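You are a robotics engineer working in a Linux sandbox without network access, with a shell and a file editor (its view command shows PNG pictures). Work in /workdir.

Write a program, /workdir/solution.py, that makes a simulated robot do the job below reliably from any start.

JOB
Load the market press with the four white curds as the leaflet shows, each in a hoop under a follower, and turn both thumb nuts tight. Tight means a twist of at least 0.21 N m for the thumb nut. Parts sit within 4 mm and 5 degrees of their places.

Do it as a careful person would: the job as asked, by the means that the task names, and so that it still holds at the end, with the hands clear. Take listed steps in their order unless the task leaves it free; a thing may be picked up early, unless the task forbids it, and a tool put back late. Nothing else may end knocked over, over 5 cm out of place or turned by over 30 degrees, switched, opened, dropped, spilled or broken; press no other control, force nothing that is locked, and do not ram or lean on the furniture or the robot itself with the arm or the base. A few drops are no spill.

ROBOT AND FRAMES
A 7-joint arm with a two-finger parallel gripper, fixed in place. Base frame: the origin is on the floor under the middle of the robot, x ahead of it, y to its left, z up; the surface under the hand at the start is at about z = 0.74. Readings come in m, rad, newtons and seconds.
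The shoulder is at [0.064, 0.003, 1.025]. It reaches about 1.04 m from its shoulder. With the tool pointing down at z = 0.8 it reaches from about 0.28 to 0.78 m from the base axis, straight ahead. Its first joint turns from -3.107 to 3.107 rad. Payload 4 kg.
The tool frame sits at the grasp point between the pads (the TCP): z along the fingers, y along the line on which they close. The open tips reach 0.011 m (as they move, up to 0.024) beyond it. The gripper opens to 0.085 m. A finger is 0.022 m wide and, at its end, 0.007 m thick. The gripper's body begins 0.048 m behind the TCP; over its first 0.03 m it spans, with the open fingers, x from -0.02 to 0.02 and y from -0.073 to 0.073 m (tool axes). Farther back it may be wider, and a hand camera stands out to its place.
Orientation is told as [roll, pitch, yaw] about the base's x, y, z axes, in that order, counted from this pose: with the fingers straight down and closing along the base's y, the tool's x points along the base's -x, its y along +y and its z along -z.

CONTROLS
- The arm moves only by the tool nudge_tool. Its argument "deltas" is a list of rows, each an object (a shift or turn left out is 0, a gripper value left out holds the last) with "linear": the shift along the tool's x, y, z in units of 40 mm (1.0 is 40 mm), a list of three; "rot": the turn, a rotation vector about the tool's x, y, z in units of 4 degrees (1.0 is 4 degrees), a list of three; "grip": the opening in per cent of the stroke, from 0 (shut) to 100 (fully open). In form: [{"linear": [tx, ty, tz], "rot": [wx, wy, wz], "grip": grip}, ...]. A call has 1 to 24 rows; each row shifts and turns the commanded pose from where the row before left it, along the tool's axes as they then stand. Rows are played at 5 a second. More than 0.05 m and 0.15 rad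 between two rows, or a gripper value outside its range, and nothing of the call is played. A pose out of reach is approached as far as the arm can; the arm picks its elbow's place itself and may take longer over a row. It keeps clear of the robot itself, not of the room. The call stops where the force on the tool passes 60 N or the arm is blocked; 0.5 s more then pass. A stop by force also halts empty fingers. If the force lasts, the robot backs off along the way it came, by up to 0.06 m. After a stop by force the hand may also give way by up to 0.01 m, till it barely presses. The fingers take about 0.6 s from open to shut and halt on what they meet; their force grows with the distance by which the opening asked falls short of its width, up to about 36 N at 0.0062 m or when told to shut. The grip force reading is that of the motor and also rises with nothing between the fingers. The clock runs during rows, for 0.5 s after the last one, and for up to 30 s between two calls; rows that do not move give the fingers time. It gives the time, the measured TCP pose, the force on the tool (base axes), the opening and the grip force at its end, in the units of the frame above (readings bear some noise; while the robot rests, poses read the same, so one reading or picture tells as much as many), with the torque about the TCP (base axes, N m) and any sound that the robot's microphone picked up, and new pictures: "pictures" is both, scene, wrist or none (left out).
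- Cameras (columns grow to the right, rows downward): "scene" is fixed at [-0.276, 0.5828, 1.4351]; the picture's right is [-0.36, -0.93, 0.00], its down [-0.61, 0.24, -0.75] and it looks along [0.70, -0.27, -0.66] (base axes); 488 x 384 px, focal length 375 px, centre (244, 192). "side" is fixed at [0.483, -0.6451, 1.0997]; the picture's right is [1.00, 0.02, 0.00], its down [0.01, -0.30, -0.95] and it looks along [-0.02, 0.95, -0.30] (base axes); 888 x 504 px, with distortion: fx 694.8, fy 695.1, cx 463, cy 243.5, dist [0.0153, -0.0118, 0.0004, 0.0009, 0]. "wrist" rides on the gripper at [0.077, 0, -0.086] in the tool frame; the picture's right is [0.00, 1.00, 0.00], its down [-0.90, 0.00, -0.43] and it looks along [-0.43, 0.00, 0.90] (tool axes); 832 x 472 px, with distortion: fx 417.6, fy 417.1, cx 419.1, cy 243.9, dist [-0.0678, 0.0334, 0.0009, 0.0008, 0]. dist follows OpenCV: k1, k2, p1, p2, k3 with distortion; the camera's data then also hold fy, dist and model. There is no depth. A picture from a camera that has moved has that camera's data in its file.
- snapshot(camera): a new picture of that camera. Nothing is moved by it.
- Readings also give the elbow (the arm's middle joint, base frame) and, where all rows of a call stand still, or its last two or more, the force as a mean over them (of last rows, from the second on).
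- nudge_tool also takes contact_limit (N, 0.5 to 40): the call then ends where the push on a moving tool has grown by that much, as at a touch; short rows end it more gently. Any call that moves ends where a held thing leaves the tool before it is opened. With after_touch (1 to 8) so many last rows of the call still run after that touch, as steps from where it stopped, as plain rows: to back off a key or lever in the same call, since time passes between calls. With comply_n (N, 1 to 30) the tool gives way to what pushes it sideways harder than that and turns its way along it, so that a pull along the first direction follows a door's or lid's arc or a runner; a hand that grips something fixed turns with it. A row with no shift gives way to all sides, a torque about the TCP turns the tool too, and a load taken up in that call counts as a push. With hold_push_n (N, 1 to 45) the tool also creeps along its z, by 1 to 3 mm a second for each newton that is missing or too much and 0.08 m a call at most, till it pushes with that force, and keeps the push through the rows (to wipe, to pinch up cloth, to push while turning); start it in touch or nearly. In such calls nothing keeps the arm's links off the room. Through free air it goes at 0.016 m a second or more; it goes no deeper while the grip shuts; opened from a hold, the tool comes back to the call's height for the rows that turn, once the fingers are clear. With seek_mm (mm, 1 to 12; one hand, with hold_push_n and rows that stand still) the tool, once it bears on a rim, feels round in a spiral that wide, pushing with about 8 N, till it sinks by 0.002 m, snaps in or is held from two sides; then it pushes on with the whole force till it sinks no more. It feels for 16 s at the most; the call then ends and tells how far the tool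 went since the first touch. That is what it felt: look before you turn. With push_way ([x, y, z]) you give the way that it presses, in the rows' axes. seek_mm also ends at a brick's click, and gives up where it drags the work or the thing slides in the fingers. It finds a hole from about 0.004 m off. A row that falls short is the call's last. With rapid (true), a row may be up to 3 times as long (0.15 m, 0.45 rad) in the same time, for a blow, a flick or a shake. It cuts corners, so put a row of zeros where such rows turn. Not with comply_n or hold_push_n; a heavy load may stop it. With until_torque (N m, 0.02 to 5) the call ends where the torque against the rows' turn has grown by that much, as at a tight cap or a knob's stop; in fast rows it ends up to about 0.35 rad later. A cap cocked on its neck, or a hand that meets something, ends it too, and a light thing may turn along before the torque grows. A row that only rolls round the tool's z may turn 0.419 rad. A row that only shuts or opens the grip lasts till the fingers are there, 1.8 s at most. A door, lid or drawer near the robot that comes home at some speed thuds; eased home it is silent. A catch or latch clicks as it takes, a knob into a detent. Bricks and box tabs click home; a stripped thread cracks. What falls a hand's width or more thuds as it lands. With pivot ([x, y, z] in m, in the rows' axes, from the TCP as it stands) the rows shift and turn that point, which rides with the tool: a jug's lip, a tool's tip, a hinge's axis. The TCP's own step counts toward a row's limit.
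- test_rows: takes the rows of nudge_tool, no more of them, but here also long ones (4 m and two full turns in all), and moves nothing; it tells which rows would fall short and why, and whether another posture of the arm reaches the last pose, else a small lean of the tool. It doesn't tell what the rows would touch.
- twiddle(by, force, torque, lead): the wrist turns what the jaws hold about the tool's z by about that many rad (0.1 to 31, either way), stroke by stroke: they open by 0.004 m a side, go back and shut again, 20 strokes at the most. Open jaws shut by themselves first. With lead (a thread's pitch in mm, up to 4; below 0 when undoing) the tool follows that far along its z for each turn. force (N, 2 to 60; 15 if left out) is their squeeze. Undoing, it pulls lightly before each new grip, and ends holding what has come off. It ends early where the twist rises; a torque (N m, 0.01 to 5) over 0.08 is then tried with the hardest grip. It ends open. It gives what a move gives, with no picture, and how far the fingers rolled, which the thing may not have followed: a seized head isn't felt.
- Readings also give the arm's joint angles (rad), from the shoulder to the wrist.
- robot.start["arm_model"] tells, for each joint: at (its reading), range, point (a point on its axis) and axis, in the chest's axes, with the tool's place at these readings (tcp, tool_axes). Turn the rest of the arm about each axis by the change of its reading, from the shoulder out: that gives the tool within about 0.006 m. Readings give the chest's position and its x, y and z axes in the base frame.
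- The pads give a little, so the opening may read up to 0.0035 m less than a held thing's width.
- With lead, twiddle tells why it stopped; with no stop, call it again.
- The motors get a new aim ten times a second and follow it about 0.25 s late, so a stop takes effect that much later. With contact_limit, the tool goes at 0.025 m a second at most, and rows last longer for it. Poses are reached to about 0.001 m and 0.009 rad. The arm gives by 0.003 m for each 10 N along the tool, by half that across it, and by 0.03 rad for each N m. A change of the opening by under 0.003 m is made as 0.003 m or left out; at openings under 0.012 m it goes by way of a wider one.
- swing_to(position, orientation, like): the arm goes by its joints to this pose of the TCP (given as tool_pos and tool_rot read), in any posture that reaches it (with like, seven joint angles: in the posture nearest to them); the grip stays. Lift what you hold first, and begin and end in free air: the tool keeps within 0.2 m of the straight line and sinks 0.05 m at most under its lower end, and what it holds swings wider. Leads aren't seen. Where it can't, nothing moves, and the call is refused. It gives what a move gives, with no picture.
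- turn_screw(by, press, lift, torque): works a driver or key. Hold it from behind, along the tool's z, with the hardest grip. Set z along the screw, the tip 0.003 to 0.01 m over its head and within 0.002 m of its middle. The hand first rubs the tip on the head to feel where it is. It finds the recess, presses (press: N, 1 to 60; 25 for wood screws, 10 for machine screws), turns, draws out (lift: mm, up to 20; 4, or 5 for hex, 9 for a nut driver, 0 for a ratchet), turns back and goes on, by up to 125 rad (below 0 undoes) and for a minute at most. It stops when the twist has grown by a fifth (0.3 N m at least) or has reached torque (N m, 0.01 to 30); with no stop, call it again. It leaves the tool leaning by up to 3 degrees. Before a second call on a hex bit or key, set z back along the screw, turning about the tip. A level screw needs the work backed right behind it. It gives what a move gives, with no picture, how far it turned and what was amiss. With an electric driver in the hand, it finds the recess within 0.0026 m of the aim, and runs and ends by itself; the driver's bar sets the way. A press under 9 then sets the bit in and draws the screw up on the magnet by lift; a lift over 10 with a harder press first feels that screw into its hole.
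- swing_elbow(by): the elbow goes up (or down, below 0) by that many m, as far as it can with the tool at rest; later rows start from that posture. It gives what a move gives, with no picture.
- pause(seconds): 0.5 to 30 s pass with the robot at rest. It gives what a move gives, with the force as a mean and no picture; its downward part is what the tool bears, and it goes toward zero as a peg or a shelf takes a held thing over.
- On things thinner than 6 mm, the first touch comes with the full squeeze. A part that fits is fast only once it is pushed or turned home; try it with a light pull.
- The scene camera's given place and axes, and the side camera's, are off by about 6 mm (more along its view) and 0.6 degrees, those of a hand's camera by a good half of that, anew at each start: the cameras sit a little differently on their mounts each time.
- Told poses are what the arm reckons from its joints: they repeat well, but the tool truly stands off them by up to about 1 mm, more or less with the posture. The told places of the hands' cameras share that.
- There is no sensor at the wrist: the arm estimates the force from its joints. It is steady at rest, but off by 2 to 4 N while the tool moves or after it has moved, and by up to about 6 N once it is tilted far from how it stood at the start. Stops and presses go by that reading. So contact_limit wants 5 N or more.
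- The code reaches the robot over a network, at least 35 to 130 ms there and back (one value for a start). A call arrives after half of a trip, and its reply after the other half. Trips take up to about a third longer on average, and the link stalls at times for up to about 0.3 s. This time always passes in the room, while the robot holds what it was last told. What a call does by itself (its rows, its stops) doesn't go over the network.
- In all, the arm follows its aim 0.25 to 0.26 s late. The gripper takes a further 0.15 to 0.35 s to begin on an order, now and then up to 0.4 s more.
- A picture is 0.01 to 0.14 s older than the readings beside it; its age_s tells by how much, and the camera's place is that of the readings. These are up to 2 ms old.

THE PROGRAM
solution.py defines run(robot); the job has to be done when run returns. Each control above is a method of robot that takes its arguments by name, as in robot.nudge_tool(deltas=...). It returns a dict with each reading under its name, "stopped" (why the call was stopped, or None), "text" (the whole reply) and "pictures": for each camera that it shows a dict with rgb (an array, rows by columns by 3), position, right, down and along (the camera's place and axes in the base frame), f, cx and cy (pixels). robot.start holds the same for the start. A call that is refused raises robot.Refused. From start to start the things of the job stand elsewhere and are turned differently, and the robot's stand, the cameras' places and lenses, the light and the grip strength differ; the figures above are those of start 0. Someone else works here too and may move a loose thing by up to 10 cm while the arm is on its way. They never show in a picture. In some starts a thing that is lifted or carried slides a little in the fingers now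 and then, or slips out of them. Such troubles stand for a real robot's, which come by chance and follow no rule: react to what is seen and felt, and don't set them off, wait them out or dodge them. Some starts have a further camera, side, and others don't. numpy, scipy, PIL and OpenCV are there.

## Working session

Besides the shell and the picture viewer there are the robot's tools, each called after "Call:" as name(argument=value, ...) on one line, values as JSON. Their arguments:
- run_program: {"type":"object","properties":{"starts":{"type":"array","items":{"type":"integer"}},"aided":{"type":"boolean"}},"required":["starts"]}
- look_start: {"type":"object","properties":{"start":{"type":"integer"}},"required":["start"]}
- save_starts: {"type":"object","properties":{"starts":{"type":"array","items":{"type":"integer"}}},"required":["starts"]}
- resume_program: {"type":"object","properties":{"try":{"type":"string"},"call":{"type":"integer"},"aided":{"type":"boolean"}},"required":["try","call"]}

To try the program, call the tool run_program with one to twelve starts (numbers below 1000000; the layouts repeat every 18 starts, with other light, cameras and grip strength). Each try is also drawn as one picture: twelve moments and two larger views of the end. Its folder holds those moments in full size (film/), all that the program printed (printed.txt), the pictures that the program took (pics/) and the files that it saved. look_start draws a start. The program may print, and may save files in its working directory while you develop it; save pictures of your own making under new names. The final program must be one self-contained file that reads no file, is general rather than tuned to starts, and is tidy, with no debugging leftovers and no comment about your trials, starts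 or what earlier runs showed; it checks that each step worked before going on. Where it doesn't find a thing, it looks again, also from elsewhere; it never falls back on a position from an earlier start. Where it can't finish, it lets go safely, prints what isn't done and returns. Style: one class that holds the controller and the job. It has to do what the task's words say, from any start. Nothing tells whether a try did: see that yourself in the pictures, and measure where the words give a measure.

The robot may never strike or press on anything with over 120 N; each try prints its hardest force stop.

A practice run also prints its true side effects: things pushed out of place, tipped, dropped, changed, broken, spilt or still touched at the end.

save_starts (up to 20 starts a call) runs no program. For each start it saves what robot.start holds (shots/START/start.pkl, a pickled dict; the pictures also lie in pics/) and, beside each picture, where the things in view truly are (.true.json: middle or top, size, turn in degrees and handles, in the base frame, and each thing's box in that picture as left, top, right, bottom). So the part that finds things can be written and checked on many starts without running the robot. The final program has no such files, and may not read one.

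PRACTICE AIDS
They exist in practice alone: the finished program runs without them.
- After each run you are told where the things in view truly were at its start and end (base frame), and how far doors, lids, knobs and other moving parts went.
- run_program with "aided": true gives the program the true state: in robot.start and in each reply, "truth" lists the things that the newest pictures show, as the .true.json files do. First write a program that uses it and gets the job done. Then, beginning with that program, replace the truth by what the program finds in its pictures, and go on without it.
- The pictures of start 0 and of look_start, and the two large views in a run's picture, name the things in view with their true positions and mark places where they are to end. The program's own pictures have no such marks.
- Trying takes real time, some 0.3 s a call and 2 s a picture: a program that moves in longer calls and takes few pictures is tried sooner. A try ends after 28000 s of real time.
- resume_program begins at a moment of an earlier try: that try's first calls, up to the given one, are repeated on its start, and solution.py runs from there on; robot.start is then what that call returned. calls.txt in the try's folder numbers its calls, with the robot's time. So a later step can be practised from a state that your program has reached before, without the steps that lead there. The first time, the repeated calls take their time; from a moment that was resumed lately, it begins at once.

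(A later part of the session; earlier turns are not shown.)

```bash
cd /workdir && cat e_grip.py; echo ------; cat e_curd.py; ls runs | sed 's/_start.*//' | uniq -c; grep -h RESULT runs/018*/log.txt | cut -c1-900 | head -30
```

```text
def EXPERIMENT(job):
    r=job.robot
    t=r.test_rows(deltas=[{"linear":[0,0,0.01]}]); job.say('test_rows',list(t.keys()),t['text'][:300])
    t=r.snapshot(camera='wrist'); job.say('snap',list(t.keys()))
    pc=lambda o:100*o/STROKE
    for name,rows in (('tiny',lambda o,s:[{"grip":pc(o),"linear":[0,0,0.002*s]}]),('only',lambda o,s:[{"grip":pc(o)}]),('ramp',None)):
        for n in range(50):
            o=(0.050,0.060)[n%2]; s=1-2*(n%2)
            t0=r.pause(seconds=0.5)['time_s']
            if rows: a=r.nudge_tool(deltas=rows(o,s))
            else: a=r.nudge_tool(deltas=[{"grip":pc(o+s*0.001*k),"linear":[0,0,0.0002*s]} for k in range(9,-1,-1)])
            out=[(a['time_s']-t0,a['finger_gap'],a['grasp_force'])]
            for k in range(3):
                a=r.pause(seconds=0.5); out.append((a['time_s']-t0,a['finger_gap'],a['grasp_force']))
            job.say('T',name,o,' '.join('%.1f:%.1f/%.0f'%(t,g*1000,f) for t,g,f in out))
------
def width_of(v,pose):
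    best=[]
    for sy in np.arange(0.85,1.03,0.01):
        sh=as_held(CURD,0.046*sy); p=fit([v],sh,pose,(0.003,0.003,0.001,0.01,0.01,0.01),(12,8,5,3,3)); mm,ww=edge_offsets(v,sh,contour(v,sh,p),3)
        best.append((((1-np.minimum(mm**2,2)/2)*ww).sum(),sy))
    return max(best)[1]
def EXPERIMENT(job):
    job.check_stand=lambda *a:None
    job.survey(); job.mark()
    step=job.steps[3]; job.built=[]; done=[]
    step=Record(**{**vars(step),'guide':None})
    job.release_for=lambda *a: Record(cost=0)
    ways=[('V1',[[0.048],[0.045],[0.042]]),('V2',[[0.049],[0.046],[0.043]]),('V3',[[0.0475,0.0445,0.0415]]),('V4',[[0.048],[0.042]])]
    k=int(abs(job.robot.start['tool_pos'][1])*1e4)%4
    for name,calls in ways[k:]+ways[:k]:
        job.loose=[t for t in job.loose if not any(np.linalg.norm(t.pose[0]-d)<0.03 for d in done)]
        thing,views=job.find(step); done.append(thing.pose[0])
        grasp=job.approach(step,thing,views); job.move(straight(job.aim,grasp.start)); job.feel(grasp.tool)
        pose=compose(grasp.tool,invert(grasp.hold)); out=[]
        for n in range(36):
            for rows in calls:
                t0=job.reply['time_s']; job.note(job.robot.nudge_tool(deltas=[{'grip':100*a/STROKE} for a in rows]))
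            g,f,d=job.gap,job.reply['grasp_force'],job.reply['time_s']-t0
            if n==0: job.say('TEXT',job.reply['text'][:200])
            job.note(job.robot.nudge_tool(deltas=[{},{},{}]))
            out.append('%.1f/%.0f/%.1f'%(g*1000,f,d)+('>%.1f'%(job.gap*1000) if abs(job.gap-g)>0.0005 else ''))
            job.note(job.robot.nudge_tool(deltas=[{'grip':68}]))
            if n%6==5: out.append('[%.0f]'%(100*width_of(job.look(),pose)))
        job.say('RESULT',name,'t%.0f'%np.degrees(tilt_of(pose[1])),' '.join(out))
        job.move(straight(job.aim,grasp.start))
      1 002
      1 003
      1 004
      4 005
      2 006
      1 007
      1 008
      1 009
      5 010
      3 011
      1 012
      2 013
      1 014
      1 015
      1 016
      1 017
     12 018
      1 019
      1 020
      1 021
     10 022
     12 023
[123 184s] RESULT B2 t0 42.8/1.1/1.2 42.0/1.5/1.0 42.0/1.9/1.0 41.7/2.0/1.2 42.0/1.9/1.2 41.7/2.0/1.0 42.0/1.1/1.2 41.7/1.7/1.1 [100] 43.7/0.1/1.6>52.4 42.0/0.0/1.3 42.3/0.4/1.4 42.3/0.6/1.2 41.7/0.6/1.3 41.7/0.4/1.3 42.0/0.7/1.3 42.0/0.9/1.3 [94]
[214 319s] RESULT B3 t0 41.7/1.5/1.8 40.3/2.1/2.2>40.9 42.0/1.4/2.0 40.3/2.9/2.0 42.0/1.4/2.2 42.3/1.0/1.8 41.7/1.6/1.9 43.7/1.4/3.0>42.0 [100] 40.9/2.9/2.6 42.0/1.7/2.0 40.0/3.3/1.7 41.7/1.8/2.2 42.0/2.3/1.6 40.9/2.8/2.2 42.3/1.0/1.8 41.7/2.1/2.7 [100] 42.0/1.5/2.4 40.3/2.2/2.0 42.3/0.0/3.0 41.7/1.0/2.2 40.3/1.0/2.2 41.7/0.7/1.8 43.1/0.1/3.0>42.3 41.7/0.7/2.1 [96]
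[383 545s] RESULT A t0 40.0/3.0/2.0 40.0/2.4/1.4 40.0/3.3/1.5 42.0/1.3/1.6 40.0/3.1/1.4 40.0/2.6/1.6 40.0/2.5/1.7 40.0/2.2/1.9 [100] 40.0/2.9/1.8 40.0/2.9/1.6 40.0/3.2/1.6 40.9/2.2/1.7 40.3/1.9/1.6 40.3/1.8/1.8 40.3/2.4/1.6 40.3/1.9/1.6 [100] 40.3/2.4/1.9>40.9 40.3/1.7/2.0 40.3/2.1/2.0 40.3/2.5/1.7 41.7/2.1/1.7 40.3/1.8/1.8 40.3/2.0/1.8 40.3/1.6/1.9 [100] 40.3/1.7/1.8 40.3/1.7/1.7 40.3/2.1/2.0>40.9 40.3/2.8/1.6 40.3/1.6/1.6 40.3/2.3/1.7 40.3/1.9/1.8 40.3/2.3/1.6 [100] 42.0/1.2/1.6 40.3/1.8/1.8>40.9 40.3/2.4/1.8>40.9 40.3/2.4/1.6 40.3/2.2/1.6 40.3/2.4/1.7 40.3/2.0/1.8 40.3/1.8/1.6 [100] 40.3/2.1/2.0 40.3/1.9/1.7 41.7/1.2/1.4 40.3/2.7/1.4>40.9 40.3/2.0/1.6 42.0/0.7/2.1 40.3/1.8/1.6 41.7/0.9/1.9 [96]
[448 647s] RESULT B1 t19 43.7/1.4/2.5 40.3/2.7/2.2 43.7/0.7/2.5 42.0/2.2/1.8 43.7/0.9/2.9 42.0/2.1/1.8 43.7/1.6/2.3 43.7/1.1/2.5 [100] 43.7/0.8/2.7 43.7/1.7/2.3 43.1/0.9/2.2 44.0/0.1/2.6>42.8 42.0/0.7/1.8 44.0/0.1/2.3>42.8 44.0/0.1/2.6>43.1 41.7/0.8/1.8 [96]
[118 201s] RESULT B3 t0 41.8/1.5/2.1 41.8/2.0/2.2 42.5/1.4/2.0 42.5/1.8/2.0 42.5/1.0/2.5 41.8/1.8/2.1 41.2/1.6/2.4 41.8/1.5/1.6 [98] 41.5/1.5/2.2 41.8/1.2/2.0 41.5/1.9/2.2 41.8/1.4/1.9 41.5/1.0/2.0 41.8/1.3/1.7 42.8/0.7/2.4 42.5/1.7/1.8 [98] 41.5/1.3/2.3 42.5/1.6/2.2 42.8/1.1/2.3 42.5/1.4/2.2>41.8 41.8/1.9/1.6 41.2/1.6/2.4 41.5/1.2/1.8 41.8/0.9/2.0 [96]
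[391 554s] RESULT A t0 41.2/10.8/1.6>42.5 42.5/2.0/2.0>41.8 42.5/2.3/1.4 41.8/2.0/1.8 41.5/2.8/1.6 41.5/2.4/1.4 41.8/2.6/1.7 41.5/3.2/1.6 [98] 41.5/3.3/1.6 41.5/2.9/1.4 41.5/1.9/1.8 41.8/1.8/2.0 41.2/6.3/1.6>43.7 42.5/2.2/1.4>41.8 41.5/2.7/1.6 41.5/2.6/1.6 [98] 42.5/3.3/2.5>41.8 41.5/2.2/1.6 41.5/2.9/2.0 42.5/2.0/1.8>41.8 41.5/2.6/1.4 42.5/1.7/1.8>41.8 41.5/2.6/1.6 42.5/2.2/2.0>41.8 [98] 41.5/2.2/2.0 42.5/2.4/1.6>41.8 42.5/2.2/1.4>41.8 41.5/2.4/1.5 42.5/1.9/1.6>41.8 41.5/3.1/1.6 41.5/3.0/1.4 41.8/2.3/2.0 [98] 41.5/2.9/1.7 41.5/2.9/1.4 41.5/3.4/1.5 41.8/1.9/2.0 41.5/3.1/1.6 41.8/2.8/2.0 41.5/3.0/1.5 41.5/2.8/1.4 [100] 41.5/2.7/1.8 41.8/1.4/2.0 41.5/2.4/1.6 41.2/6.1/1.6>42.5 41.5/2.6/1.6 41.2/2.9/1.8 41.5/7.3/2.0>42.8 38.4/12.9/1.6>42.5 [98] 41.8/2.4/1.7 41.8/1.3/2.4 41.5/2.2/1.8 41.8/2.3/1.6 41.5/2.0/1.8 41.5/2.1/1.6 41.5/1.7/1.6 41.5/2.0/1.5 [98] 41.5/2.0/1.7 41.8/2.2/1.6 41.5/1.9/1.5 41
[596 856s] RESULT B1 t0 43.7/1.2/2.5>43.1 41.8/1.8/2.1 44.0/0.9/2.4 41.5/1.9/2.0 44.3/0.1/2.3>38.1 44.0/1.2/2.4 44.0/0.9/2.4 42.5/1.5/1.8 [100] 41.5/2.2/2.1 44.3/0.0/2.4 43.7/2.0/2.5>43.1 43.1/0.6/3.1 42.8/1.5/2.3 42.8/1.4/1.7 44.3/0.7/2.5>43.7 41.2/2.4/1.7 [100] 41.2/2.2/2.0 44.3/0.3/2.5 40.9/1.7/1.8 41.2/2.2/1.8 44.3/0.1/2.6>52.7 41.2/1.8/2.0 42.5/0.9/1.6 41.2/2.0/1.7 [100] 42.8/1.1/2.0 40.9/2.6/1.8 44.3/0.1/2.7>43.7 41.2/2.2/1.7 42.8/1.5/1.6 44.3/0.5/2.6>43.1 41.8/1.8/1.9 41.2/1.8/1.8 [100] 41.2/2.3/1.8 41.5/2.0/1.7 44.3/0.5/2.6>43.7 41.2/2.4/1.8 42.5/1.1/1.8 41.2/2.4/1.7 42.8/1.2/1.8 41.2/2.6/1.8 [100] 41.2/2.3/1.9 41.2/2.1/1.8 44.3/0.1/2.6>43.1 41.8/1.8/2.2 41.2/2.3/1.7 41.2/1.6/1.8 44.3/0.4/2.8>43.1 41.2/1.9/2.0>52.7 [100] 41.8/1.5/2.4 41.2/2.7/1.9 44.3/0.8/2.7>43.1 44.0/1.2/2.8 41.2/1.5/1.6 44.3/0.2/2.7>43.7 44.3/0.8/2.5 41.2/2.2/1.8 [92]
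[1035 1360s] RESULT B2 t0 42.8/1.8/1.2 42.8/1.4/1.2 42.8/2.3/1.0 42.5/2.0/1.2 43.1/1.8/1.2 42.8/2.2/1.0 42.8/1.8/1.0 42.5/2.1/1.0 [100] 42.5/1.7/1.2 42.5/1.8/1.2 43.1/2.2/1.0 42.8/2.0/1.0 42.5/2.1/1.2 42.5/2.4/1.0 42.5/2.2/1.2 42.8/1.6/1.2 [100] 42.8/1.6/1.2 42.5/1.8/1.2 42.5/2.1/1.2 42.5/1.4/1.2 43.1/1.6/1.4 42.8/1.7/1.0 42.8/2.2/1.2 42.5/2.5/1.0 [100] 42.5/1.6/1.0 43.1/2.5/1.0 42.8/2.2/1.2 42.8/2.3/1.0 42.5/1.5/1.1 42.5/2.0/1.1 43.1/2.3/1.0 42.8/1.8/1.2 [100] 42.8/1.8/1.2 42.5/1.5/1.2 42.5/0.9/1.2 43.1/1.7/1.2 42.8/1.8/1.2 42.8/2.2/1.0 42.5/2.3/1.2 43.1/1.5/1.0 [100] 42.8/1.6/1.2 42.8/2.3/1.2 42.5/1.1/1.0 42.5/1.8/0.9 43.1/2.2/1.1 42.8/2.6/1.2 42.8/2.1/1.1 42.8/2.4/0.9 [100] 43.1/1.8/1.0 42.8/1.8/1.0 42.8/1.7/1.0 42.5/1.4/0.9 42.5/1.8/1.2 43.1/2.2/1.2 42.8/1.8/1.0 42.8/1.9/1.0 [100] 42.5/2.3/1.0 43.1/2.9/1.0 42.8/2.1/1.1 42.8/1.8/1.2 42.5/1.6/1.2 42.5/1.8/1.2 43.1/1.9/1.0 42.8/1.7/1.0 
[299 425s] RESULT A t0 41.5/2.6/1.8 41.5/1.7/1.6 41.5/2.1/1.6 41.5/1.3/1.8 41.5/1.7/1.8 41.5/1.0/1.8 43.1/6.2/2.7>41.8 40.0/5.9/1.4>39.1 [100] 41.5/0.8/2.2 41.5/1.8/1.5 40.9/8.1/1.6>39.1 41.5/1.2/2.1 40.9/7.9/1.6>51.2 40.9/8.8/1.5>43.7 41.5/1.5/1.4 41.5/0.8/1.6 [100] 40.0/6.2/1.8>39.1 41.5/1.5/1.8 41.5/1.9/1.6 39.7/3.2/1.8 41.5/1.6/1.8 41.5/2.0/1.6 39.7/4.1/1.7>51.2 40.0/6.3/1.6>51.2 [100] 41.5/1.9/2.0 40.3/6.0/1.6>39.7 41.5/1.3/2.0 40.9/8.5/1.5>39.7 41.5/0.7/2.0 43.1/7.0/2.4>41.5 41.5/1.9/1.8 40.3/6.5/1.6>51.2 [100] 40.9/7.9/1.8>39.1 41.5/1.3/1.8 40.0/5.6/1.6 40.0/6.5/1.6>51.2 40.0/5.2/1.6>49.3 40.0/7.0/1.6>39.1 41.5/1.7/1.8 40.3/7.1/1.6>39.1 [100] 41.5/1.2/1.8 41.5/2.0/1.5 51.2/0.0/2.0>41.8 41.5/1.2/1.8 40.0/5.9/1.6>46.8 40.3/6.9/1.6>39.1 41.5/1.2/1.4 41.5/2.1/1.5 [100] 43.1/5.1/2.5>41.8 41.5/1.6/1.6 40.9/7.9/1.7>48.0 41.5/1.7/1.6 40.9/8.7/1.5>51.5 41.5/1.4/1.6 40.3/6.8/1.6>43.1 40.9/3
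[572 798s] RESULT B1 t0 41.8/1.8/2.2 41.8/1.8/1.8 41.8/1.5/2.0 41.8/1.7/1.8 41.8/1.3/1.8 41.8/1.9/1.8 41.8/1.0/1.8 41.8/1.9/1.8 [100] 41.8/2.0/2.0 41.8/1.8/1.8 41.8/1.4/1.7 41.8/1.7/2.0 41.8/1.8/1.8 41.8/1.5/1.8 41.8/1.5/1.8 41.8/1.5/2.0 [100] 41.8/1.6/2.0 41.8/1.6/1.8 41.8/1.8/1.6 41.8/1.8/1.7 41.5/1.5/2.2 41.5/2.1/1.8 41.5/2.2/1.8 41.5/1.9/1.7 [100] 41.5/1.6/2.0 41.5/1.7/1.8 41.5/1.7/1.7 41.5/1.8/2.0 42.5/1.1/2.0 41.5/1.6/2.2 41.5/1.5/1.8 42.5/1.3/1.8 [100] 42.5/0.8/1.8 42.5/1.5/1.6 43.1/0.1/2.2>43.7 41.8/1.1/1.7 42.5/1.1/1.8>41.8 42.5/1.1/1.6 41.5/0.6/1.8 41.8/1.2/1.7 [98] 42.5/1.0/2.1>41.8 42.5/1.2/2.2 43.1/0.1/2.3>43.7 41.5/1.1/1.6 41.8/0.9/1.8 42.5/0.9/1.9>41.8 42.5/1.1/1.8 41.5/1.0/1.6 [98] 43.1/0.1/2.3>43.7 41.5/0.9/1.8 41.8/1.3/1.9 42.5/1.3/1.6 41.5/1.2/2.2 41.5/1.1/1.8 41.8/1.1/1.8 41.8/0.3/1.6 [98] 42.5/0.6/2.0 41.5/1.1/1.7 41.8/1.0/1.7 41.8/1.2/1.6 42.5/1.6/1.8 41.5/0.8/1.8 4
[1005 1310s] RESULT B2 t0 41.8/1.7/1.0 42.8/1.5/1.0 42.5/1.2/1.2 42.5/1.0/1.2 41.8/1.3/1.2 42.5/1.4/1.2 41.8/1.1/1.2 42.5/1.8/1.2 [100] 41.8/1.1/1.2 42.5/1.8/1.2 41.8/1.6/1.0 42.5/0.8/1.2 41.8/1.5/1.2 42.5/1.6/1.0 41.8/1.9/1.0 42.5/1.1/1.3 [100] 41.8/1.7/1.0 42.5/1.2/1.2 41.8/1.0/1.2 42.5/1.2/1.2 41.8/1.6/1.2 42.5/1.4/1.0 41.8/1.8/1.0 42.5/1.1/1.2 [100] 41.8/1.0/1.2 42.5/1.8/1.0 41.8/1.1/1.2 42.5/1.1/1.2 41.8/0.9/1.5 42.5/1.3/0.9 41.8/0.9/1.2 42.5/1.1/1.0 [100] 41.8/1.2/1.2 42.5/1.5/1.2 41.8/2.1/1.0 42.5/0.8/1.2 41.8/1.7/1.2 42.5/0.6/1.2 41.8/1.7/1.2 42.5/1.2/1.6 [100] 41.8/1.3/1.0 42.5/1.2/1.2 41.8/2.1/1.1 42.5/1.4/1.2 41.8/1.9/1.2 42.5/0.8/1.1 41.8/1.4/1.0 42.5/0.6/1.2 [100] 41.8/1.8/1.0 42.5/1.0/1.2 41.8/1.5/1.0 42.5/1.7/1.0 41.8/1.7/1.4 42.5/1.1/1.0 41.8/1.6/1.0 42.5/1.1/1.3 [100] 41.8/1.6/1.2 42.5/1.5/1.2 41.8/1.0/1.0 42.5/1.1/1.2 41.8/1.3/1.2 42.5/1.1/1.2 41.8/1.6/1.0 42.5/1.0/1.2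 
[1278 1699s] RESULT B3 t0 41.8/1.5/1.8 40.3/2.6/2.2 41.8/1.5/2.2 42.5/2.0/2.2 41.8/2.2/2.0 43.7/1.6/3.0>52.1 41.8/0.7/2.0 42.5/1.1/2.2 [98] 41.5/1.4/2.0 41.8/0.9/1.8 42.5/1.2/2.2 41.5/1.1/2.0 41.8/1.1/2.0 42.5/0.9/1.6 41.5/1.7/1.8 41.8/0.6/2.0 [98] 40.3/1.8/2.4 41.8/1.5/2.4 41.8/1.3/2.4 41.8/1.2/1.8 42.5/1.4/2.0 41.8/1.2/1.8 41.8/0.8/1.6 42.5/1.5/2.2 [98] 41.5/1.2/2.3 41.8/1.3/2.2 42.5/0.8/2.2 41.5/0.7/1.8 41.8/0.6/2.2 42.5/1.0/2.0 41.5/1.1/2.2 41.8/1.0/2.2 [98] 41.8/1.5/1.8 42.5/0.7/1.6 41.8/1.0/1.6 42.5/1.0/2.2 41.5/1.0/1.8 41.8/0.9/2.2 42.5/0.5/1.8 41.5/1.5/2.0 [98] 41.8/1.3/2.2 40.3/1.8/2.1 41.8/1.1/2.4 41.8/0.7/2.0 41.8/1.5/1.8 41.8/0.8/1.6>42.5 41.5/1.3/2.0 41.8/0.7/2.6 [98] 42.5/1.0/2.4 41.5/0.6/2.2 41.8/1.3/2.2 42.5/1.2/2.0 41.5/1.6/2.1 41.8/1.2/2.2 42.5/1.1/1.6 41.5/0.9/2.2 [98] 41.8/1.3/2.1 42.5/1.4/2.3 41.5/1.5/2.4 41.8/1.0/2.2 42.5/0.9/1.8 41.5/1.1/2.2 41.8/1.1/2.2 42.5/1.0/2
[66 128s] RESULT B1 t0 41.9/1.7/2.4 40.3/2.2/1.8 43.5/0.4/2.6 43.2/1.1/2.4 42.9/0.1/2.4 43.5/0.0/2.9 41.6/0.5/1.8 41.9/0.6/1.8 [94]
[289 398s] RESULT B2 t0 41.6/1.5/1.3 41.9/1.6/1.2 41.6/1.0/1.1 42.4/1.4/1.1 42.9/1.5/1.0 41.9/1.3/1.2>42.4 41.6/1.4/1.2 42.4/1.6/1.2 [100] 42.9/1.4/1.3 42.4/2.3/1.0 41.9/2.1/1.2 42.4/1.7/1.3 41.9/2.2/1.2 41.6/2.4/1.2 41.9/1.3/1.2 41.6/2.8/1.0 [100] 42.4/1.3/1.0 42.9/1.4/1.2 41.9/0.9/1.1>42.4 41.6/1.9/1.3 42.4/1.8/1.1 42.9/1.6/1.2 41.9/1.7/1.3>42.4 41.6/1.5/1.2 [100] 42.4/2.0/1.2 42.9/1.4/1.0 41.9/1.6/1.2 41.6/2.9/1.1 42.4/1.7/1.3 42.9/1.8/1.1 42.4/2.1/1.0 41.9/2.3/1.2 [100] 41.6/2.1/1.2 42.4/1.5/1.2 41.9/2.0/1.3 41.6/2.1/1.0 41.9/1.9/1.2 42.4/0.0/1.7>42.9 41.6/0.3/1.3 41.9/0.8/1.3 [94]
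[458 652s] RESULT B3 t0 42.4/1.6/2.2 41.9/1.5/1.8 42.4/1.2/1.7 43.5/1.9/2.7>41.9 43.5/1.2/3.1>52.0 41.9/1.2/2.2 41.3/1.7/2.4 41.6/2.0/2.2 [100] 42.4/1.8/3.1 41.9/1.8/1.9 40.8/2.6/2.3 41.9/1.5/1.7 41.6/1.7/2.2 41.9/1.7/2.0 43.5/0.6/2.4>41.9 41.3/2.0/2.0 [100] 41.6/2.2/2.1 41.9/1.8/2.0 40.3/2.6/2.0 42.4/1.9/3.0 41.6/1.8/2.2 41.3/2.2/2.4 43.5/1.6/2.6>44.5 41.9/2.0/1.8>42.4 [100] 41.9/1.7/2.1 42.4/1.4/1.7 41.6/2.1/2.1 41.3/1.9/1.9 41.6/1.9/2.2 41.9/1.6/2.2 40.8/1.4/2.4 41.9/1.1/2.2 [100] 42.4/1.1/2.4 41.6/1.7/1.7 41.9/1.6/1.8>42.4 43.5/0.8/2.5>42.4 41.6/1.4/2.0 41.3/2.0/2.4 41.6/2.2/1.9 41.9/1.3/2.2 [100] 41.9/0.6/3.3 43.2/0.0/3.0 41.6/0.7/1.9 41.6/1.0/2.2 42.9/0.2/2.9 41.3/1.4/2.0 41.6/0.8/2.0 41.9/0.7/2.1 [96]
[497 708s] RESULT A t22 40.3/2.4/1.8 41.6/1.9/1.6 40.3/3.5/1.6 41.6/1.8/1.8 40.8/1.9/1.5 41.3/0.1/2.3 41.6/0.7/1.6 41.9/0.4/1.6 [94]
[309 453s] RESULT B1 t0 42.1/1.3/2.3 43.3/1.3/2.1 42.5/1.3/2.4 41.7/1.0/1.6 43.7/0.7/2.3 44.5/0.2/2.4>43.3 41.3/1.6/2.2 44.5/0.2/2.6>43.3 [98] 44.5/0.4/2.8>43.7 44.1/10.1/3.2>46.8 42.5/0.9/1.7 44.1/0.3/2.4>43.3 42.1/1.7/1.6 41.3/1.4/2.0 41.3/1.2/1.8 42.5/0.8/1.7 [98] 43.3/0.9/2.6 42.1/1.1/1.9 43.3/0.5/2.4 42.5/0.7/1.7 42.1/0.8/1.8 42.1/0.6/1.8 44.1/0.0/2.4>42.9 42.1/1.3/1.7 [98] 42.5/0.7/2.0 44.1/0.2/2.5>43.3 42.1/0.3/1.6 42.5/0.9/1.7 44.1/0.3/2.6>43.3 42.5/1.1/1.7 41.7/1.4/2.1 42.1/1.2/1.8 [98] 42.1/0.9/1.9 42.5/1.4/1.6 41.7/1.1/2.0 42.1/1.5/1.7 42.1/0.4/1.7 42.5/0.9/1.8 41.7/1.0/1.6 42.1/0.9/1.7 [98] 42.1/0.6/2.0 42.5/1.1/1.7 43.7/0.0/2.3 41.7/0.6/1.8 42.1/1.0/1.7 42.5/0.9/1.7 43.3/0.5/2.3 41.7/0.8/1.8 [98] 42.1/1.4/2.0 42.1/1.0/1.7 42.5/1.3/1.7 41.7/1.4/1.8 42.1/1.0/1.9 42.1/1.4/1.7 43.7/0.0/2.7>52.6 43.7/1.0/2.7 [98] 42.1/0.7/1.9 42.1/0.9/1.7 42.5/0.8/1.7 41.7/1.2/2.1 42.1/0.7/1.7 42
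[532 711s] RESULT B2 t0 42.1/1.2/1.1 41.7/1.8/1.1 42.5/1.3/1.1 42.9/1.4/1.1 42.5/1.1/1.2 42.9/1.2/1.0 42.5/1.4/1.0 42.1/1.1/1.0 [100] 42.5/0.9/0.9 42.1/1.7/1.2 42.5/1.6/1.2 42.1/1.6/1.2 42.1/2.0/1.1 42.5/1.5/1.0 42.9/1.3/1.2 42.5/1.6/1.0 [100] 42.1/2.3/0.9 42.5/2.1/1.1 42.1/1.7/1.1 42.5/1.4/1.2 42.1/1.9/1.1 41.7/1.4/1.1 42.5/1.2/1.0 42.9/1.7/0.9 [100] 42.5/1.1/1.2 42.1/1.7/1.2 42.5/1.4/1.1 42.1/1.7/1.1 42.5/1.3/1.1 42.1/2.5/1.2 42.5/1.4/1.1 42.1/2.2/0.9 [100] 41.7/2.3/1.2 42.5/1.4/1.0 44.1/0.1/1.6>43.3 41.7/1.4/1.1 42.1/1.3/1.2 42.1/0.5/1.3 42.5/0.8/1.2 41.7/1.0/1.2 [96]
[805 1087s] RESULT B3 t0 42.1/1.8/2.3 40.6/2.6/1.6 42.1/1.5/1.6 41.3/2.1/2.4 41.3/1.9/1.7 41.3/1.8/2.0 41.7/1.9/2.0 42.1/1.4/2.2 [100] 41.3/2.2/2.0 41.7/1.7/1.9 42.5/1.7/2.9 42.1/1.8/2.0 41.3/1.8/2.3 43.3/8.5/2.5>42.5 41.3/1.6/1.8 41.3/1.7/1.9 [98] 40.6/1.9/1.9 41.7/1.4/2.1 42.1/2.0/1.6 41.7/1.8/2.0 42.1/1.3/1.9 41.0/2.0/2.1 42.1/0.9/2.0 41.0/2.3/2.6 [98] 42.1/0.8/2.8 41.3/1.1/1.8 40.6/1.8/1.8 41.7/1.1/1.6 42.1/1.1/2.1 41.7/2.1/2.1 42.1/1.4/1.6 41.3/1.8/2.2 [98] 41.7/0.9/1.7 42.1/1.6/1.6 41.3/1.4/2.3 41.7/1.0/1.7 42.1/1.3/2.0 41.0/1.6/2.0 42.1/0.9/2.0 41.0/1.7/2.3 [98] 42.1/1.1/2.0 41.3/1.6/1.8 41.3/1.4/1.7 41.3/1.6/1.9 41.3/2.1/1.8 41.7/1.2/1.8 42.1/0.8/1.9 41.3/2.0/2.3 [98] 42.5/0.5/1.7 41.7/0.7/1.9 42.1/1.3/2.1 41.7/1.8/2.3 42.1/1.0/2.0 42.1/1.1/2.0 41.3/1.4/1.8 41.3/1.7/1.9 [98] 41.3/1.7/1.7 42.1/1.0/1.5 41.3/1.6/1.8 41.7/1.8/1.6 42.1/1.2/2.2 41.3/1.9/2.3 41.7/1.1/1.6 42.1/0.8/2.2 [9
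[880 1187s] RESULT A t2 41.7/1.0/2.1 41.7/1.9/1.4 42.1/0.9/1.4 40.6/3.1/1.5 41.3/2.0/1.5 41.0/1.5/1.8 40.2/1.8/2.0 41.0/1.5/1.5 [98] 40.6/3.5/1.7 41.7/1.5/1.5 41.7/1.0/1.6 40.6/2.4/1.6 41.0/2.3/1.6 41.0/2.2/1.5 37.8/20.8/1.6>42.1 41.0/1.7/1.6 [96]
[91 160s] RESULT B3 t0 41.6/2.1/2.1 42.0/1.4/2.2 42.0/1.7/1.9 42.4/1.0/2.0 41.6/1.5/1.6 42.0/1.6/2.0 42.0/1.7/1.8 42.4/1.5/1.8 [100] 42.4/0.0/2.5 41.6/1.2/2.1 41.6/0.0/2.1 42.0/0.8/1.7 42.0/0.8/1.6 41.2/0.6/2.1 41.6/1.1/1.7 42.0/0.7/1.5 [94]
[364 509s] RESULT A t0 41.2/1.9/1.9 41.6/1.7/1.8 42.0/1.5/1.3 41.2/2.0/1.7 42.0/2.3/1.6 41.2/2.7/1.6 41.6/2.3/2.0 41.2/2.8/1.6 [100] 42.0/2.1/1.7 41.2/2.5/1.5 42.0/1.6/1.9 41.2/2.4/1.6 42.0/2.1/1.9 42.0/2.0/1.7 41.2/2.4/1.5 41.2/1.8/1.7 [100] 42.0/2.0/1.7 41.2/1.7/1.6 42.0/1.8/1.7 41.2/1.9/1.6 42.0/1.6/1.9 41.2/2.2/1.6 42.0/1.5/1.5 41.6/2.5/1.5 [100] 42.0/2.1/1.7 42.0/1.7/1.4 41.2/2.5/1.7 42.0/2.0/1.9 41.6/1.9/1.6 42.0/1.6/1.9 41.2/2.3/1.6 42.0/1.8/1.9 [100] 41.2/2.3/1.7 42.0/1.7/1.9 41.2/2.3/1.6 41.6/1.7/1.9 41.6/2.0/1.5 42.0/2.5/1.8 41.6/2.6/1.5 42.0/1.3/1.6 [100] 41.6/2.6/1.7 42.0/2.3/1.8 41.2/1.8/1.6 42.0/2.4/2.0 41.2/2.0/1.4 42.0/2.4/1.9 41.6/2.9/1.6 42.0/1.8/2.1 [100] 41.2/2.8/1.5 42.0/2.1/1.9 41.2/2.5/1.6 42.0/2.1/1.9 41.6/2.8/1.5 42.0/2.0/1.7 41.2/2.7/1.6 42.0/1.7/1.5 [100] 42.0/2.0/1.7 41.6/2.3/1.6 42.0/1.7/1.9 41.2/2.6/1.6 42.0/2.1/1.9 41.2/2.2/1.7 42.0/2.1/1.4 41.2/2.3/1.7 [10
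[403 564s] RESULT B1 t0 44.3/0.6/2.5>43.3 43.7/0.0/2.5 42.0/0.5/1.8 42.4/0.7/1.7 41.6/0.8/2.1 42.0/0.8/1.7 42.0/0.8/1.8 42.4/0.9/1.7 [96]
[836 1051s] RESULT B2 t0 42.4/1.4/1.3 42.0/1.3/1.2 42.8/1.0/1.1 42.4/1.3/1.0 42.4/1.1/0.9 42.0/1.7/1.2 42.8/1.4/1.1 42.4/1.1/1.1 [100] 42.4/1.3/1.1 42.0/1.6/1.2 42.8/1.8/0.9 42.4/1.7/1.2 42.4/1.3/1.1 42.0/1.3/1.0 42.8/1.0/1.1 42.4/1.6/1.2 [100] 42.4/1.3/1.0 42.0/1.3/1.2 42.4/0.8/1.1 42.0/1.6/1.2 42.4/1.2/1.1 42.0/1.2/1.2 42.4/1.6/1.1 42.0/1.2/1.2 [100] 42.4/1.0/1.1 42.0/1.8/1.1 42.4/1.0/1.0 42.0/0.9/1.2 42.4/0.7/1.1 42.0/1.2/1.0 42.4/1.0/1.2 42.0/2.2/1.0 [100] 42.4/1.0/1.1 42.0/1.7/1.0 42.4/1.1/1.1 42.0/1.5/1.0 42.4/1.0/1.1 42.0/1.5/0.9 42.4/1.0/1.1 42.0/1.4/1.2 [100] 42.4/0.1/0.9 42.0/1.2/1.0 42.4/1.4/1.1 42.0/1.3/1.1 42.4/1.0/0.9 42.0/1.0/1.1 42.4/1.0/1.0 42.0/1.4/1.1 [100] 42.4/0.9/1.1 42.0/1.3/1.2 42.4/0.6/1.2 42.0/1.6/1.1 42.4/1.3/1.0 42.0/1.4/1.1 42.4/1.5/1.0 42.0/1.4/1.1 [100] 42.4/1.0/1.0 42.0/1.5/1.1 42.4/1.5/1.2 42.0/1.2/1.0 42.4/1.1/1.1 42.0/1.6/1.0 42.4/1.1/1.1 42.0/0.8/1.2 [
```

```bash
cd /workdir && for s in 35 36 38 30 37 52; do echo == $s; ls runs/023_start$s | grep -v pic_ | grep -v state_; cat runs/023_start$s/printed.txt | tail -12 | cut -c1-400; done; grep -n "grip\"" runs/023_start35/calls.txt | head -5; sed -n 1,5p runs/023_start35/calls.txt | cut -c1-300
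```

```text
== 35
calls.txt
film
film.png
log.txt
pics
printed.txt
solution.py
Trying again: the curd slipped in the fingers.
Trying again: the curd slipped in the fingers.
Trying again: the curd slipped in the fingers.
The press is loaded and both thumb nuts are tight.
== 36
calls.txt
film
film.png
log.txt
pics
printed.txt
solution.py
Trying again: the curd slipped in the fingers.
Trying again: the thumb nut caught on its way down.
Trying again: the thumb nut had to be set down for a new hold.
The press is loaded and both thumb nuts are tight.
== 38
calls.txt
film
film.png
log.txt
pics
printed.txt
solution.py
Trying again: the curd slipped in the fingers.
Trying again: the thumb nut had to be set down for a new hold.
Trying again: a curd lies outside the press.
The press is loaded and both thumb nuts are tight.
== 30
calls.txt
film
film.png
log.txt
pics
printed.txt
solution.py
Trying again: the fingers did not shut on the curd.
Trying again: the curd slipped in the fingers.
Trying again: the curd slipped out of the fingers.
Trying again: no curd was found.
Trying again: no curd was found.
Trying again: no curd was found.
Trying again: no curd was found.
Trying again: no curd was found.
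Trying again: no curd was found.
Trying again: the curd slipped in the fingers.
Stopped: the curd slipped out of the fingers. Not done: put in a curd, put in a follower, put in a follower, put in a bar, put in a thumb nut, put in a thumb nut, tighten the thumb nuts.
== 37
calls.txt
film
film.png
log.txt
pics
printed.txt
solution.py
Trying again: the plank is not where it was.
The press is loaded and both thumb nuts are tight.
== 52
calls.txt
film
film.png
log.txt
pics
printed.txt
solution.py
Trying again: the hand met something on its way to the plank.
The press is loaded and both thumb nuts are tight.
1 1.2 s nudge_tool
2 8.2 s swing_to
3 9.4 s nudge_tool
4 10.5 s pause
5 10.6 s snapshot
```

```bash
cd /workdir && grep -l " T tiny" runs/*/log.txt; f=$(grep -l " T tiny" runs/*/log.txt | head -1); grep -E "test_rows|snap " $f | cut -c1-600; grep " T tiny" $f | head -24 | cut -c1-120; grep " T only" $f | head -16 | cut -c1-120;  grep " T ramp" $f | head -16 | cut -c1-120
```

```text
runs/012_start1/log.txt
[1 0s] test_rows ['stopped', 'text', 'every row is in reach', 'pictures'] every row is in reach
[2 0s] snap ['stopped', 'text', 'taken', 'pictures']
[7 0s] T tiny 0.05 1.4:50.0/0 2.4:50.0/0 3.5:50.0/0 4.6:50.0/0
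[12 0s] T tiny 0.06 1.2:59.9/0 2.2:59.9/0 3.3:59.9/0 4.3:59.9/0
[17 0s] T tiny 0.05 1.1:50.0/0 2.2:50.0/0 3.2:50.0/0 4.3:50.0/0
[22 0s] T tiny 0.06 1.1:59.9/0 2.2:59.9/0 3.2:59.9/0 4.3:59.9/0
[27 0s] T tiny 0.05 1.2:50.0/0 2.3:50.0/0 3.3:50.0/0 4.4:50.0/0
[32 0s] T tiny 0.06 1.2:59.9/0 2.4:59.9/0 3.5:59.9/0 4.5:59.9/0
[37 0s] T tiny 0.05 0.9:50.0/0 2.0:50.0/0 3.1:50.0/0 4.1:50.0/0
[42 0s] T tiny 0.06 1.1:59.9/0 2.2:59.9/0 3.2:59.9/0 4.4:59.9/0
[47 0s] T tiny 0.05 1.2:50.0/0 2.2:50.0/0 3.3:50.0/0 4.3:50.0/0
[52 0s] T tiny 0.06 1.1:59.9/0 2.2:59.9/0 3.3:59.9/0 4.3:59.9/0
[57 0s] T tiny 0.05 1.1:50.0/0 2.2:50.0/0 3.2:50.0/0 4.3:50.0/0
[62 0s] T tiny 0.06 1.2:59.9/0 2.3:59.9/0 3.3:59.9/0 4.4:59.9/0
[67 0s] T tiny 0.05 1.2:50.0/0 2.2:50.0/0 3.3:50.0/0 4.4:50.0/0
[72 0s] T tiny 0.06 1.2:59.9/0 2.2:59.9/0 3.3:59.9/0 4.3:59.9/0
[77 0s] T tiny 0.05 1.2:50.0/0 2.2:50.0/0 3.3:50.0/0 4.3:50.0/0
[82 0s] T tiny 0.06 1.1:59.9/0 2.2:59.9/0 3.2:59.9/0 4.3:59.9/0
[87 0s] T tiny 0.05 1.2:50.0/0 2.3:50.0/0 3.3:50.0/0 4.4:50.0/0
[92 0s] T tiny 0.06 1.4:59.9/0 2.4:59.9/0 3.5:59.9/0 4.6:59.9/0
[97 0s] T tiny 0.05 1.2:50.0/0 2.3:50.0/0 3.3:50.0/0 4.4:50.0/0
[102 0s] T tiny 0.06 1.6:59.9/0 2.6:59.9/0 3.7:59.9/0 4.8:59.9/0
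[107 0s] T tiny 0.05 1.2:50.0/0 2.2:50.0/0 3.3:50.0/0 4.3:50.0/0
[112 0s] T tiny 0.06 1.2:59.9/0 2.2:59.9/0 3.3:59.9/0 4.3:59.9/0
[117 0s] T tiny 0.05 1.1:50.0/0 2.2:50.0/0 3.2:50.0/0 4.3:50.0/0
[122 0s] T tiny 0.06 1.2:59.9/0 2.3:59.9/0 3.3:59.9/0 4.4:59.9/0
[257 0s] T only 0.05 1.2:50.0/0 2.2:50.0/0 3.3:50.0/0 4.3:50.0/0
[262 0s] T only 0.06 1.1:59.9/0 2.2:59.9/0 3.2:59.9/0 4.3:59.9/0
[267 0s] T only 0.05 1.1:50.0/0 2.2:50.0/0 3.2:50.0/0 4.3:50.0/0
[272 0s] T only 0.06 1.2:59.9/0 2.2:59.9/0 3.3:59.9/0 4.4:59.9/0
[277 0s] T only 0.05 1.2:50.0/0 2.2:50.0/0 3.3:50.0/0 4.3:50.0/0
[282 0s] T only 0.06 1.1:59.9/0 2.2:59.9/0 3.3:59.9/0 4.3:59.9/0
[287 0s] T only 0.05 1.1:50.0/0 2.2:50.0/0 3.2:50.0/0 4.3:50.0/0
[292 0s] T only 0.06 1.1:59.9/0 2.2:59.9/0 3.2:59.9/0 4.3:59.9/0
[297 0s] T only 0.05 1.2:50.0/0 2.3:50.0/0 3.3:50.0/0 4.4:50.0/0
[302 0s] T only 0.06 1.2:59.9/0 2.2:59.9/0 3.3:59.9/0 4.4:59.9/0
[307 0s] T only 0.05 1.2:50.0/0 2.2:50.0/0 3.3:50.0/0 4.3:50.0/0
[312 0s] T only 0.06 1.1:59.9/0 2.2:59.9/0 3.2:59.9/0 4.3:59.9/0
[317 0s] T only 0.05 1.1:50.0/0 2.2:50.0/0 3.2:50.0/0 4.3:50.0/0
[322 0s] T only 0.06 1.1:59.9/0 2.2:59.9/0 3.2:59.9/0 4.3:59.9/0
[327 0s] T only 0.05 1.2:50.0/0 2.2:50.0/0 3.3:50.0/0 4.4:50.0/0
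[332 0s] T only 0.06 1.2:59.9/0 2.2:59.9/0 3.3:59.9/0 4.3:59.9/0
[507 0s] T ramp 0.05 2.5:52.0/0 3.6:52.0/0 4.6:52.0/0 5.7:52.0/0
[512 0s] T ramp 0.06 3.0:60.5/0 4.1:60.5/0 5.1:60.5/0 6.2:60.5/0
[517 0s] T ramp 0.05 3.5:49.1/0 4.6:49.1/0 5.6:49.1/0 6.7:49.1/0
[522 0s] T ramp 0.06 2.8:59.9/0 3.8:59.9/0 4.9:59.9/0 6.0:59.9/0
[527 0s] T ramp 0.05 2.6:50.0/0 3.6:50.0/0 4.7:50.0/0 5.7:50.0/0
[532 0s] T ramp 0.06 3.0:59.9/0 4.1:59.9/0 5.2:59.9/0 6.2:59.9/0
[537 0s] T ramp 0.05 3.0:51.1/0 4.1:51.1/0 5.1:51.1/0 6.2:51.1/0
[542 0s] T ramp 0.06 2.6:59.2/0 3.7:59.2/0 4.7:59.2/0 5.8:59.2/0
[547 0s] T ramp 0.05 2.6:50.4/0 3.6:50.4/0 4.7:50.4/0 5.7:50.4/0
[552 0s] T ramp 0.06 3.1:59.9/0 4.1:59.9/0 5.2:59.9/0 6.2:59.9/0
[557 0s] T ramp 0.05 2.5:51.1/0 3.6:51.1/0 4.6:51.1/0 5.7:51.1/0
[562 0s] T ramp 0.06 3.0:61.2/0 4.1:61.2/0 5.1:61.2/0 6.2:61.2/0
[567 0s] T ramp 0.05 3.3:49.1/0 4.4:49.1/0 5.4:49.1/0 6.5:49.1/0
[572 0s] T ramp 0.06 2.6:59.9/0 3.6:59.9/0 4.7:59.9/0 5.7:59.9/0
[577 0s] T ramp 0.05 3.1:49.1/0 4.1:49.1/0 5.2:49.1/0 6.2:49.1/0
[582 0s] T ramp 0.06 2.8:60.5/0 3.8:60.5/0 4.9:60.5/0 5.9:60.5/0
```

```bash
cd /workdir && for f in $(grep -l "RESULT V" runs/*/log.txt); do echo $f; grep -h "TEXT" $f | head -1 | cut -c1-300; grep -h RESULT $f | cut -c1-700; done; for r in 008 009 010 011 014 015 016 017; do for f in runs/${r}_*/solution.py; do echo $f; awk '/^def EXPERIMENT/{c++} c>=2' $f | head -0; done; done | head -0; grep -l "RESULT" runs/*/log.txt
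```

```text
runs/013_start1/log.txt
[41 80s] TEXT time_s: 80.2
[195 251s] RESULT V4 t0 42.8/1/1.2 41.6/3/1.1 41.9/5/1.0 42.5/0/1.2 42.5/1/1.4 42.5/0/0.9 [94] 42.8/1/1.2 41.9/1/1.1 41.9/1/1.1 41.9/1/0.9>42.5 42.5/0/1.0 42.5/0/1.0 [94] 42.8/1/1.2 42.8/1/1.2 41.9/1/1.1 41.9/1/0.9 42.5/0/1.2 42.5/0/1.2 [94] 42.5/0/1.1 40.3/1/1.4 40.9/2/1.0>40.3 42.8/1/1.2 42.8/1/1.1 41.9/0/1.1 [94] 41.9/1/1.1 42.5/1/1.1 42.5/0/1.2 42.5/0/1.0 42.8/0/1.1 41.9/0/1.1 [94] 41.9/0/1.0 41.9/1/1.1 42.5/1/1.1 42.5/0/1.2 40.3/2/1.4 42.8/0/1.0 [94]
[400 489s] RESULT V1 t0 42.5/2/1.2 41.9/2/1.0 42.5/2/1.1 41.9/2/1.3 41.9/2/1.2 42.5/2/0.9 [103] 41.9/2/1.1 42.5/2/1.2 41.9/1/1.2>42.5 41.9/2/1.2 42.5/2/1.2 41.9/1/1.1 [99] 42.5/2/1.2 41.9/2/1.1>42.5 41.9/2/1.2 42.5/1/1.2 41.9/2/1.2 42.5/1/1.0 [99] 42.5/1/1.0 41.9/2/1.2 42.5/2/1.1 41.9/2/1.1 42.5/1/1.0 42.5/2/1.0>41.9 [103] 42.8/1/1.8 40.0/4/1.2>52.0 42.5/1/1.3 37.3/18/1.3>42.5 42.5/1/1.2 40.9/2/1.2 [96] 41.9/1/1.2 42.5/1/1.2 42.5/1/1.3 52.0/0/1.4>43.2 41.9/1/1.3 42.5/1/1.3 [96]
[605 729s] RESULT V2 t0 41.2/5/1.3>44.5 43.6/2/1.2 40.9/4/1.2>52.7 43.2/1/1.0 43.6/2/1.3 43.2/1/1.2 [103] 43.2/1/1.2 43.6/1/1.2 42.8/1/1.3 43.2/1/1.2 43.2/0/1.2 37.6/14/1.3>43.6 [98] 43.2/1/1.2 43.2/1/1.2 43.6/1/1.3 41.6/2/1.3 41.9/2/1.2 43.2/1/1.2 [98] 43.6/1/1.2 40.3/2/1.2>43.9 41.9/1/1.3 43.2/1/1.2 43.6/1/1.2 41.6/2/1.2 [98] 41.9/1/1.2 43.2/1/1.3 43.6/1/1.4 41.6/2/1.3 41.9/1/1.3 43.2/1/1.3 [98] 43.6/0/1.3 41.9/2/1.2 43.2/0/1.2 43.2/1/1.3 43.6/0/1.3 41.6/2/1.2 [98]
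[738 900s] RESULT V3 t0 41.2/2/1.6 41.2/2/1.7 41.9/2/2.1 41.2/2/1.6 41.2/2/1.4 41.9/2/1.9 [103] 41.2/2/1.8 41.2/2/1.7 41.2/2/1.4 41.2/3/1.9 41.9/2/1.6 41.9/1/1.7 [103] 41.2/2/2.0 41.2/2/1.6 41.6/2/1.8 41.9/1/1.7 41.2/3/1.6 41.2/3/1.6 [103] 41.2/3/1.9 41.2/2/1.6 41.2/2/1.7 41.2/3/1.6 41.2/2/1.6 41.2/3/1.7 [103] 41.2/3/1.8 41.9/2/1.7 41.9/2/1.6 41.9/2/1.6 41.9/2/1.7 41.9/2/1.3 [103] 41.9/2/2.0 41.9/2/1.6 41.9/2/1.5 41.6/2/1.4 41.6/2/1.6 41.9/2/1.5 [103]
runs/013_start2/log.txt
[43 94s] TEXT time_s: 93.6
[232 316s] RESULT V2 t0 43.6/1/1.3 41.2/0/1.3>44.5 43.2/1/1.4 42.8/2/1.4 43.2/1/1.3 43.6/1/1.3 [103] 42.4/2/1.3 43.6/1/1.3 42.4/2/1.3 43.6/1/1.3 36.8/9/1.3>43.6 42.4/1/1.4 [98] 43.6/0/1.3 37.2/10/1.3>43.6 36.4/8/1.3>43.2 36.4/9/1.3>43.6 47.2/0/1.3>43.6 52.8/0/1.3>43.9 [98] 43.2/1/1.4 43.6/0/1.3 44.5/0/1.3 36.4/10/1.4>42.8 43.6/1/1.3 36.4/9/1.4>43.2 [98] 43.9/0/1.3 43.2/1/1.3 43.2/1/1.3 43.6/1/1.4 36.4/9/1.4>44.5 43.6/1/1.3 [98] 42.8/1/1.3 43.2/1/1.3 43.6/1/1.3 41.6/1/1.3 43.6/0/1.3 43.2/0/1.3 [98]
[365 494s] RESULT V3 t0 41.6/2/1.6 41.6/1/1.8 41.6/2/1.7 41.6/2/1.6 41.6/2/1.6 41.6/2/1.6 [99] 41.6/1/1.9 41.6/1/1.4 41.6/2/1.6 41.6/2/1.8 41.6/2/1.6 41.6/2/1.4 [103] 41.6/1/2.0 41.6/1/2.0 41.6/2/1.6 42.0/0/2.4 41.6/1/1.6 41.6/1/1.4 [96] 42.0/1/2.0 40.8/3/1.6 41.6/1/2.0 41.6/1/1.6 40.8/8/1.6>50.8 42.0/1/1.6 [96] 40.4/2/1.9 40.8/2/1.7 42.0/0/1.6 40.8/3/1.6 41.6/1/1.8 42.0/1/1.6 [96] 40.8/1/2.0 42.0/1/1.6 40.8/2/1.6 42.0/1/1.6 40.8/2/1.7>40.0 40.8/2/1.4 [96]
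[534 701s] RESULT V4 t0 42.8/2/1.2 42.4/2/1.4 42.8/2/1.2 42.4/3/1.0 42.4/2/1.0 42.4/2/2.2 [103] 41.6/19/2.2>42.8 41.6/2/1.2 42.0/0/2.0 38.4/16/1.1>42.0 51.6/0/1.9>42.4 42.4/1/1.0 [95] 42.4/0/1.8 42.4/0/2.0 42.0/0/1.2 42.4/1/1.0 42.0/0/2.0 41.2/3/1.0>40.4 [95] 43.6/0/1.9 38.0/15/1.0>42.0 42.8/0/1.2 42.0/0/2.1 42.8/1/1.4 43.6/0/1.8 [95] 42.8/1/1.3 42.0/0/1.2 42.4/1/1.2 42.8/1/1.4 42.0/1/1.2 42.4/0/1.2 [95] 42.8/0/1.2 42.8/1/1.2 42.0/1/1.0 42.4/1/1.2 42.8/1/1.2 42.0/1/1.2 [95]
[739 949s] RESULT V1 t0 42.0/2/1.2 42.4/2/1.1 42.4/2/1.2 42.0/2/1.2 41.6/2/1.2 42.4/1/1.0 [103] 42.0/2/1.0 42.0/1/1.0 41.6/2/1.2 42.4/1/1.2 42.0/2/1.0 42.0/2/1.0 [103] 41.6/2/1.0 42.4/1/1.2 42.4/2/1.0 42.0/2/1.0 41.6/2/1.2 42.4/2/1.0 [103] 42.4/2/1.0 42.0/1/1.3 42.0/2/1.2 42.4/2/1.2 42.0/2/1.2 42.0/2/1.0 [103] 42.0/2/1.0 42.4/1/1.0 42.0/2/1.2 42.4/1/1.6 42.4/1/1.3 40.8/2/1.3 [97] 42.0/1/1.3 42.4/1/1.4 35.6/10/1.4>43.2 41.2/1/1.3 42.4/1/1.4 41.2/1/1.4 [97]
runs/011_start1/log.txt
runs/011_start2/log.txt
runs/011_start6/log.txt
runs/013_start1/log.txt
runs/013_start2/log.txt
runs/018_start18/log.txt
runs/018_start19/log.txt
runs/018_start20/log.txt
runs/018_start21/log.txt
runs/018_start25/log.txt
runs/018_start27/log.txt
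```

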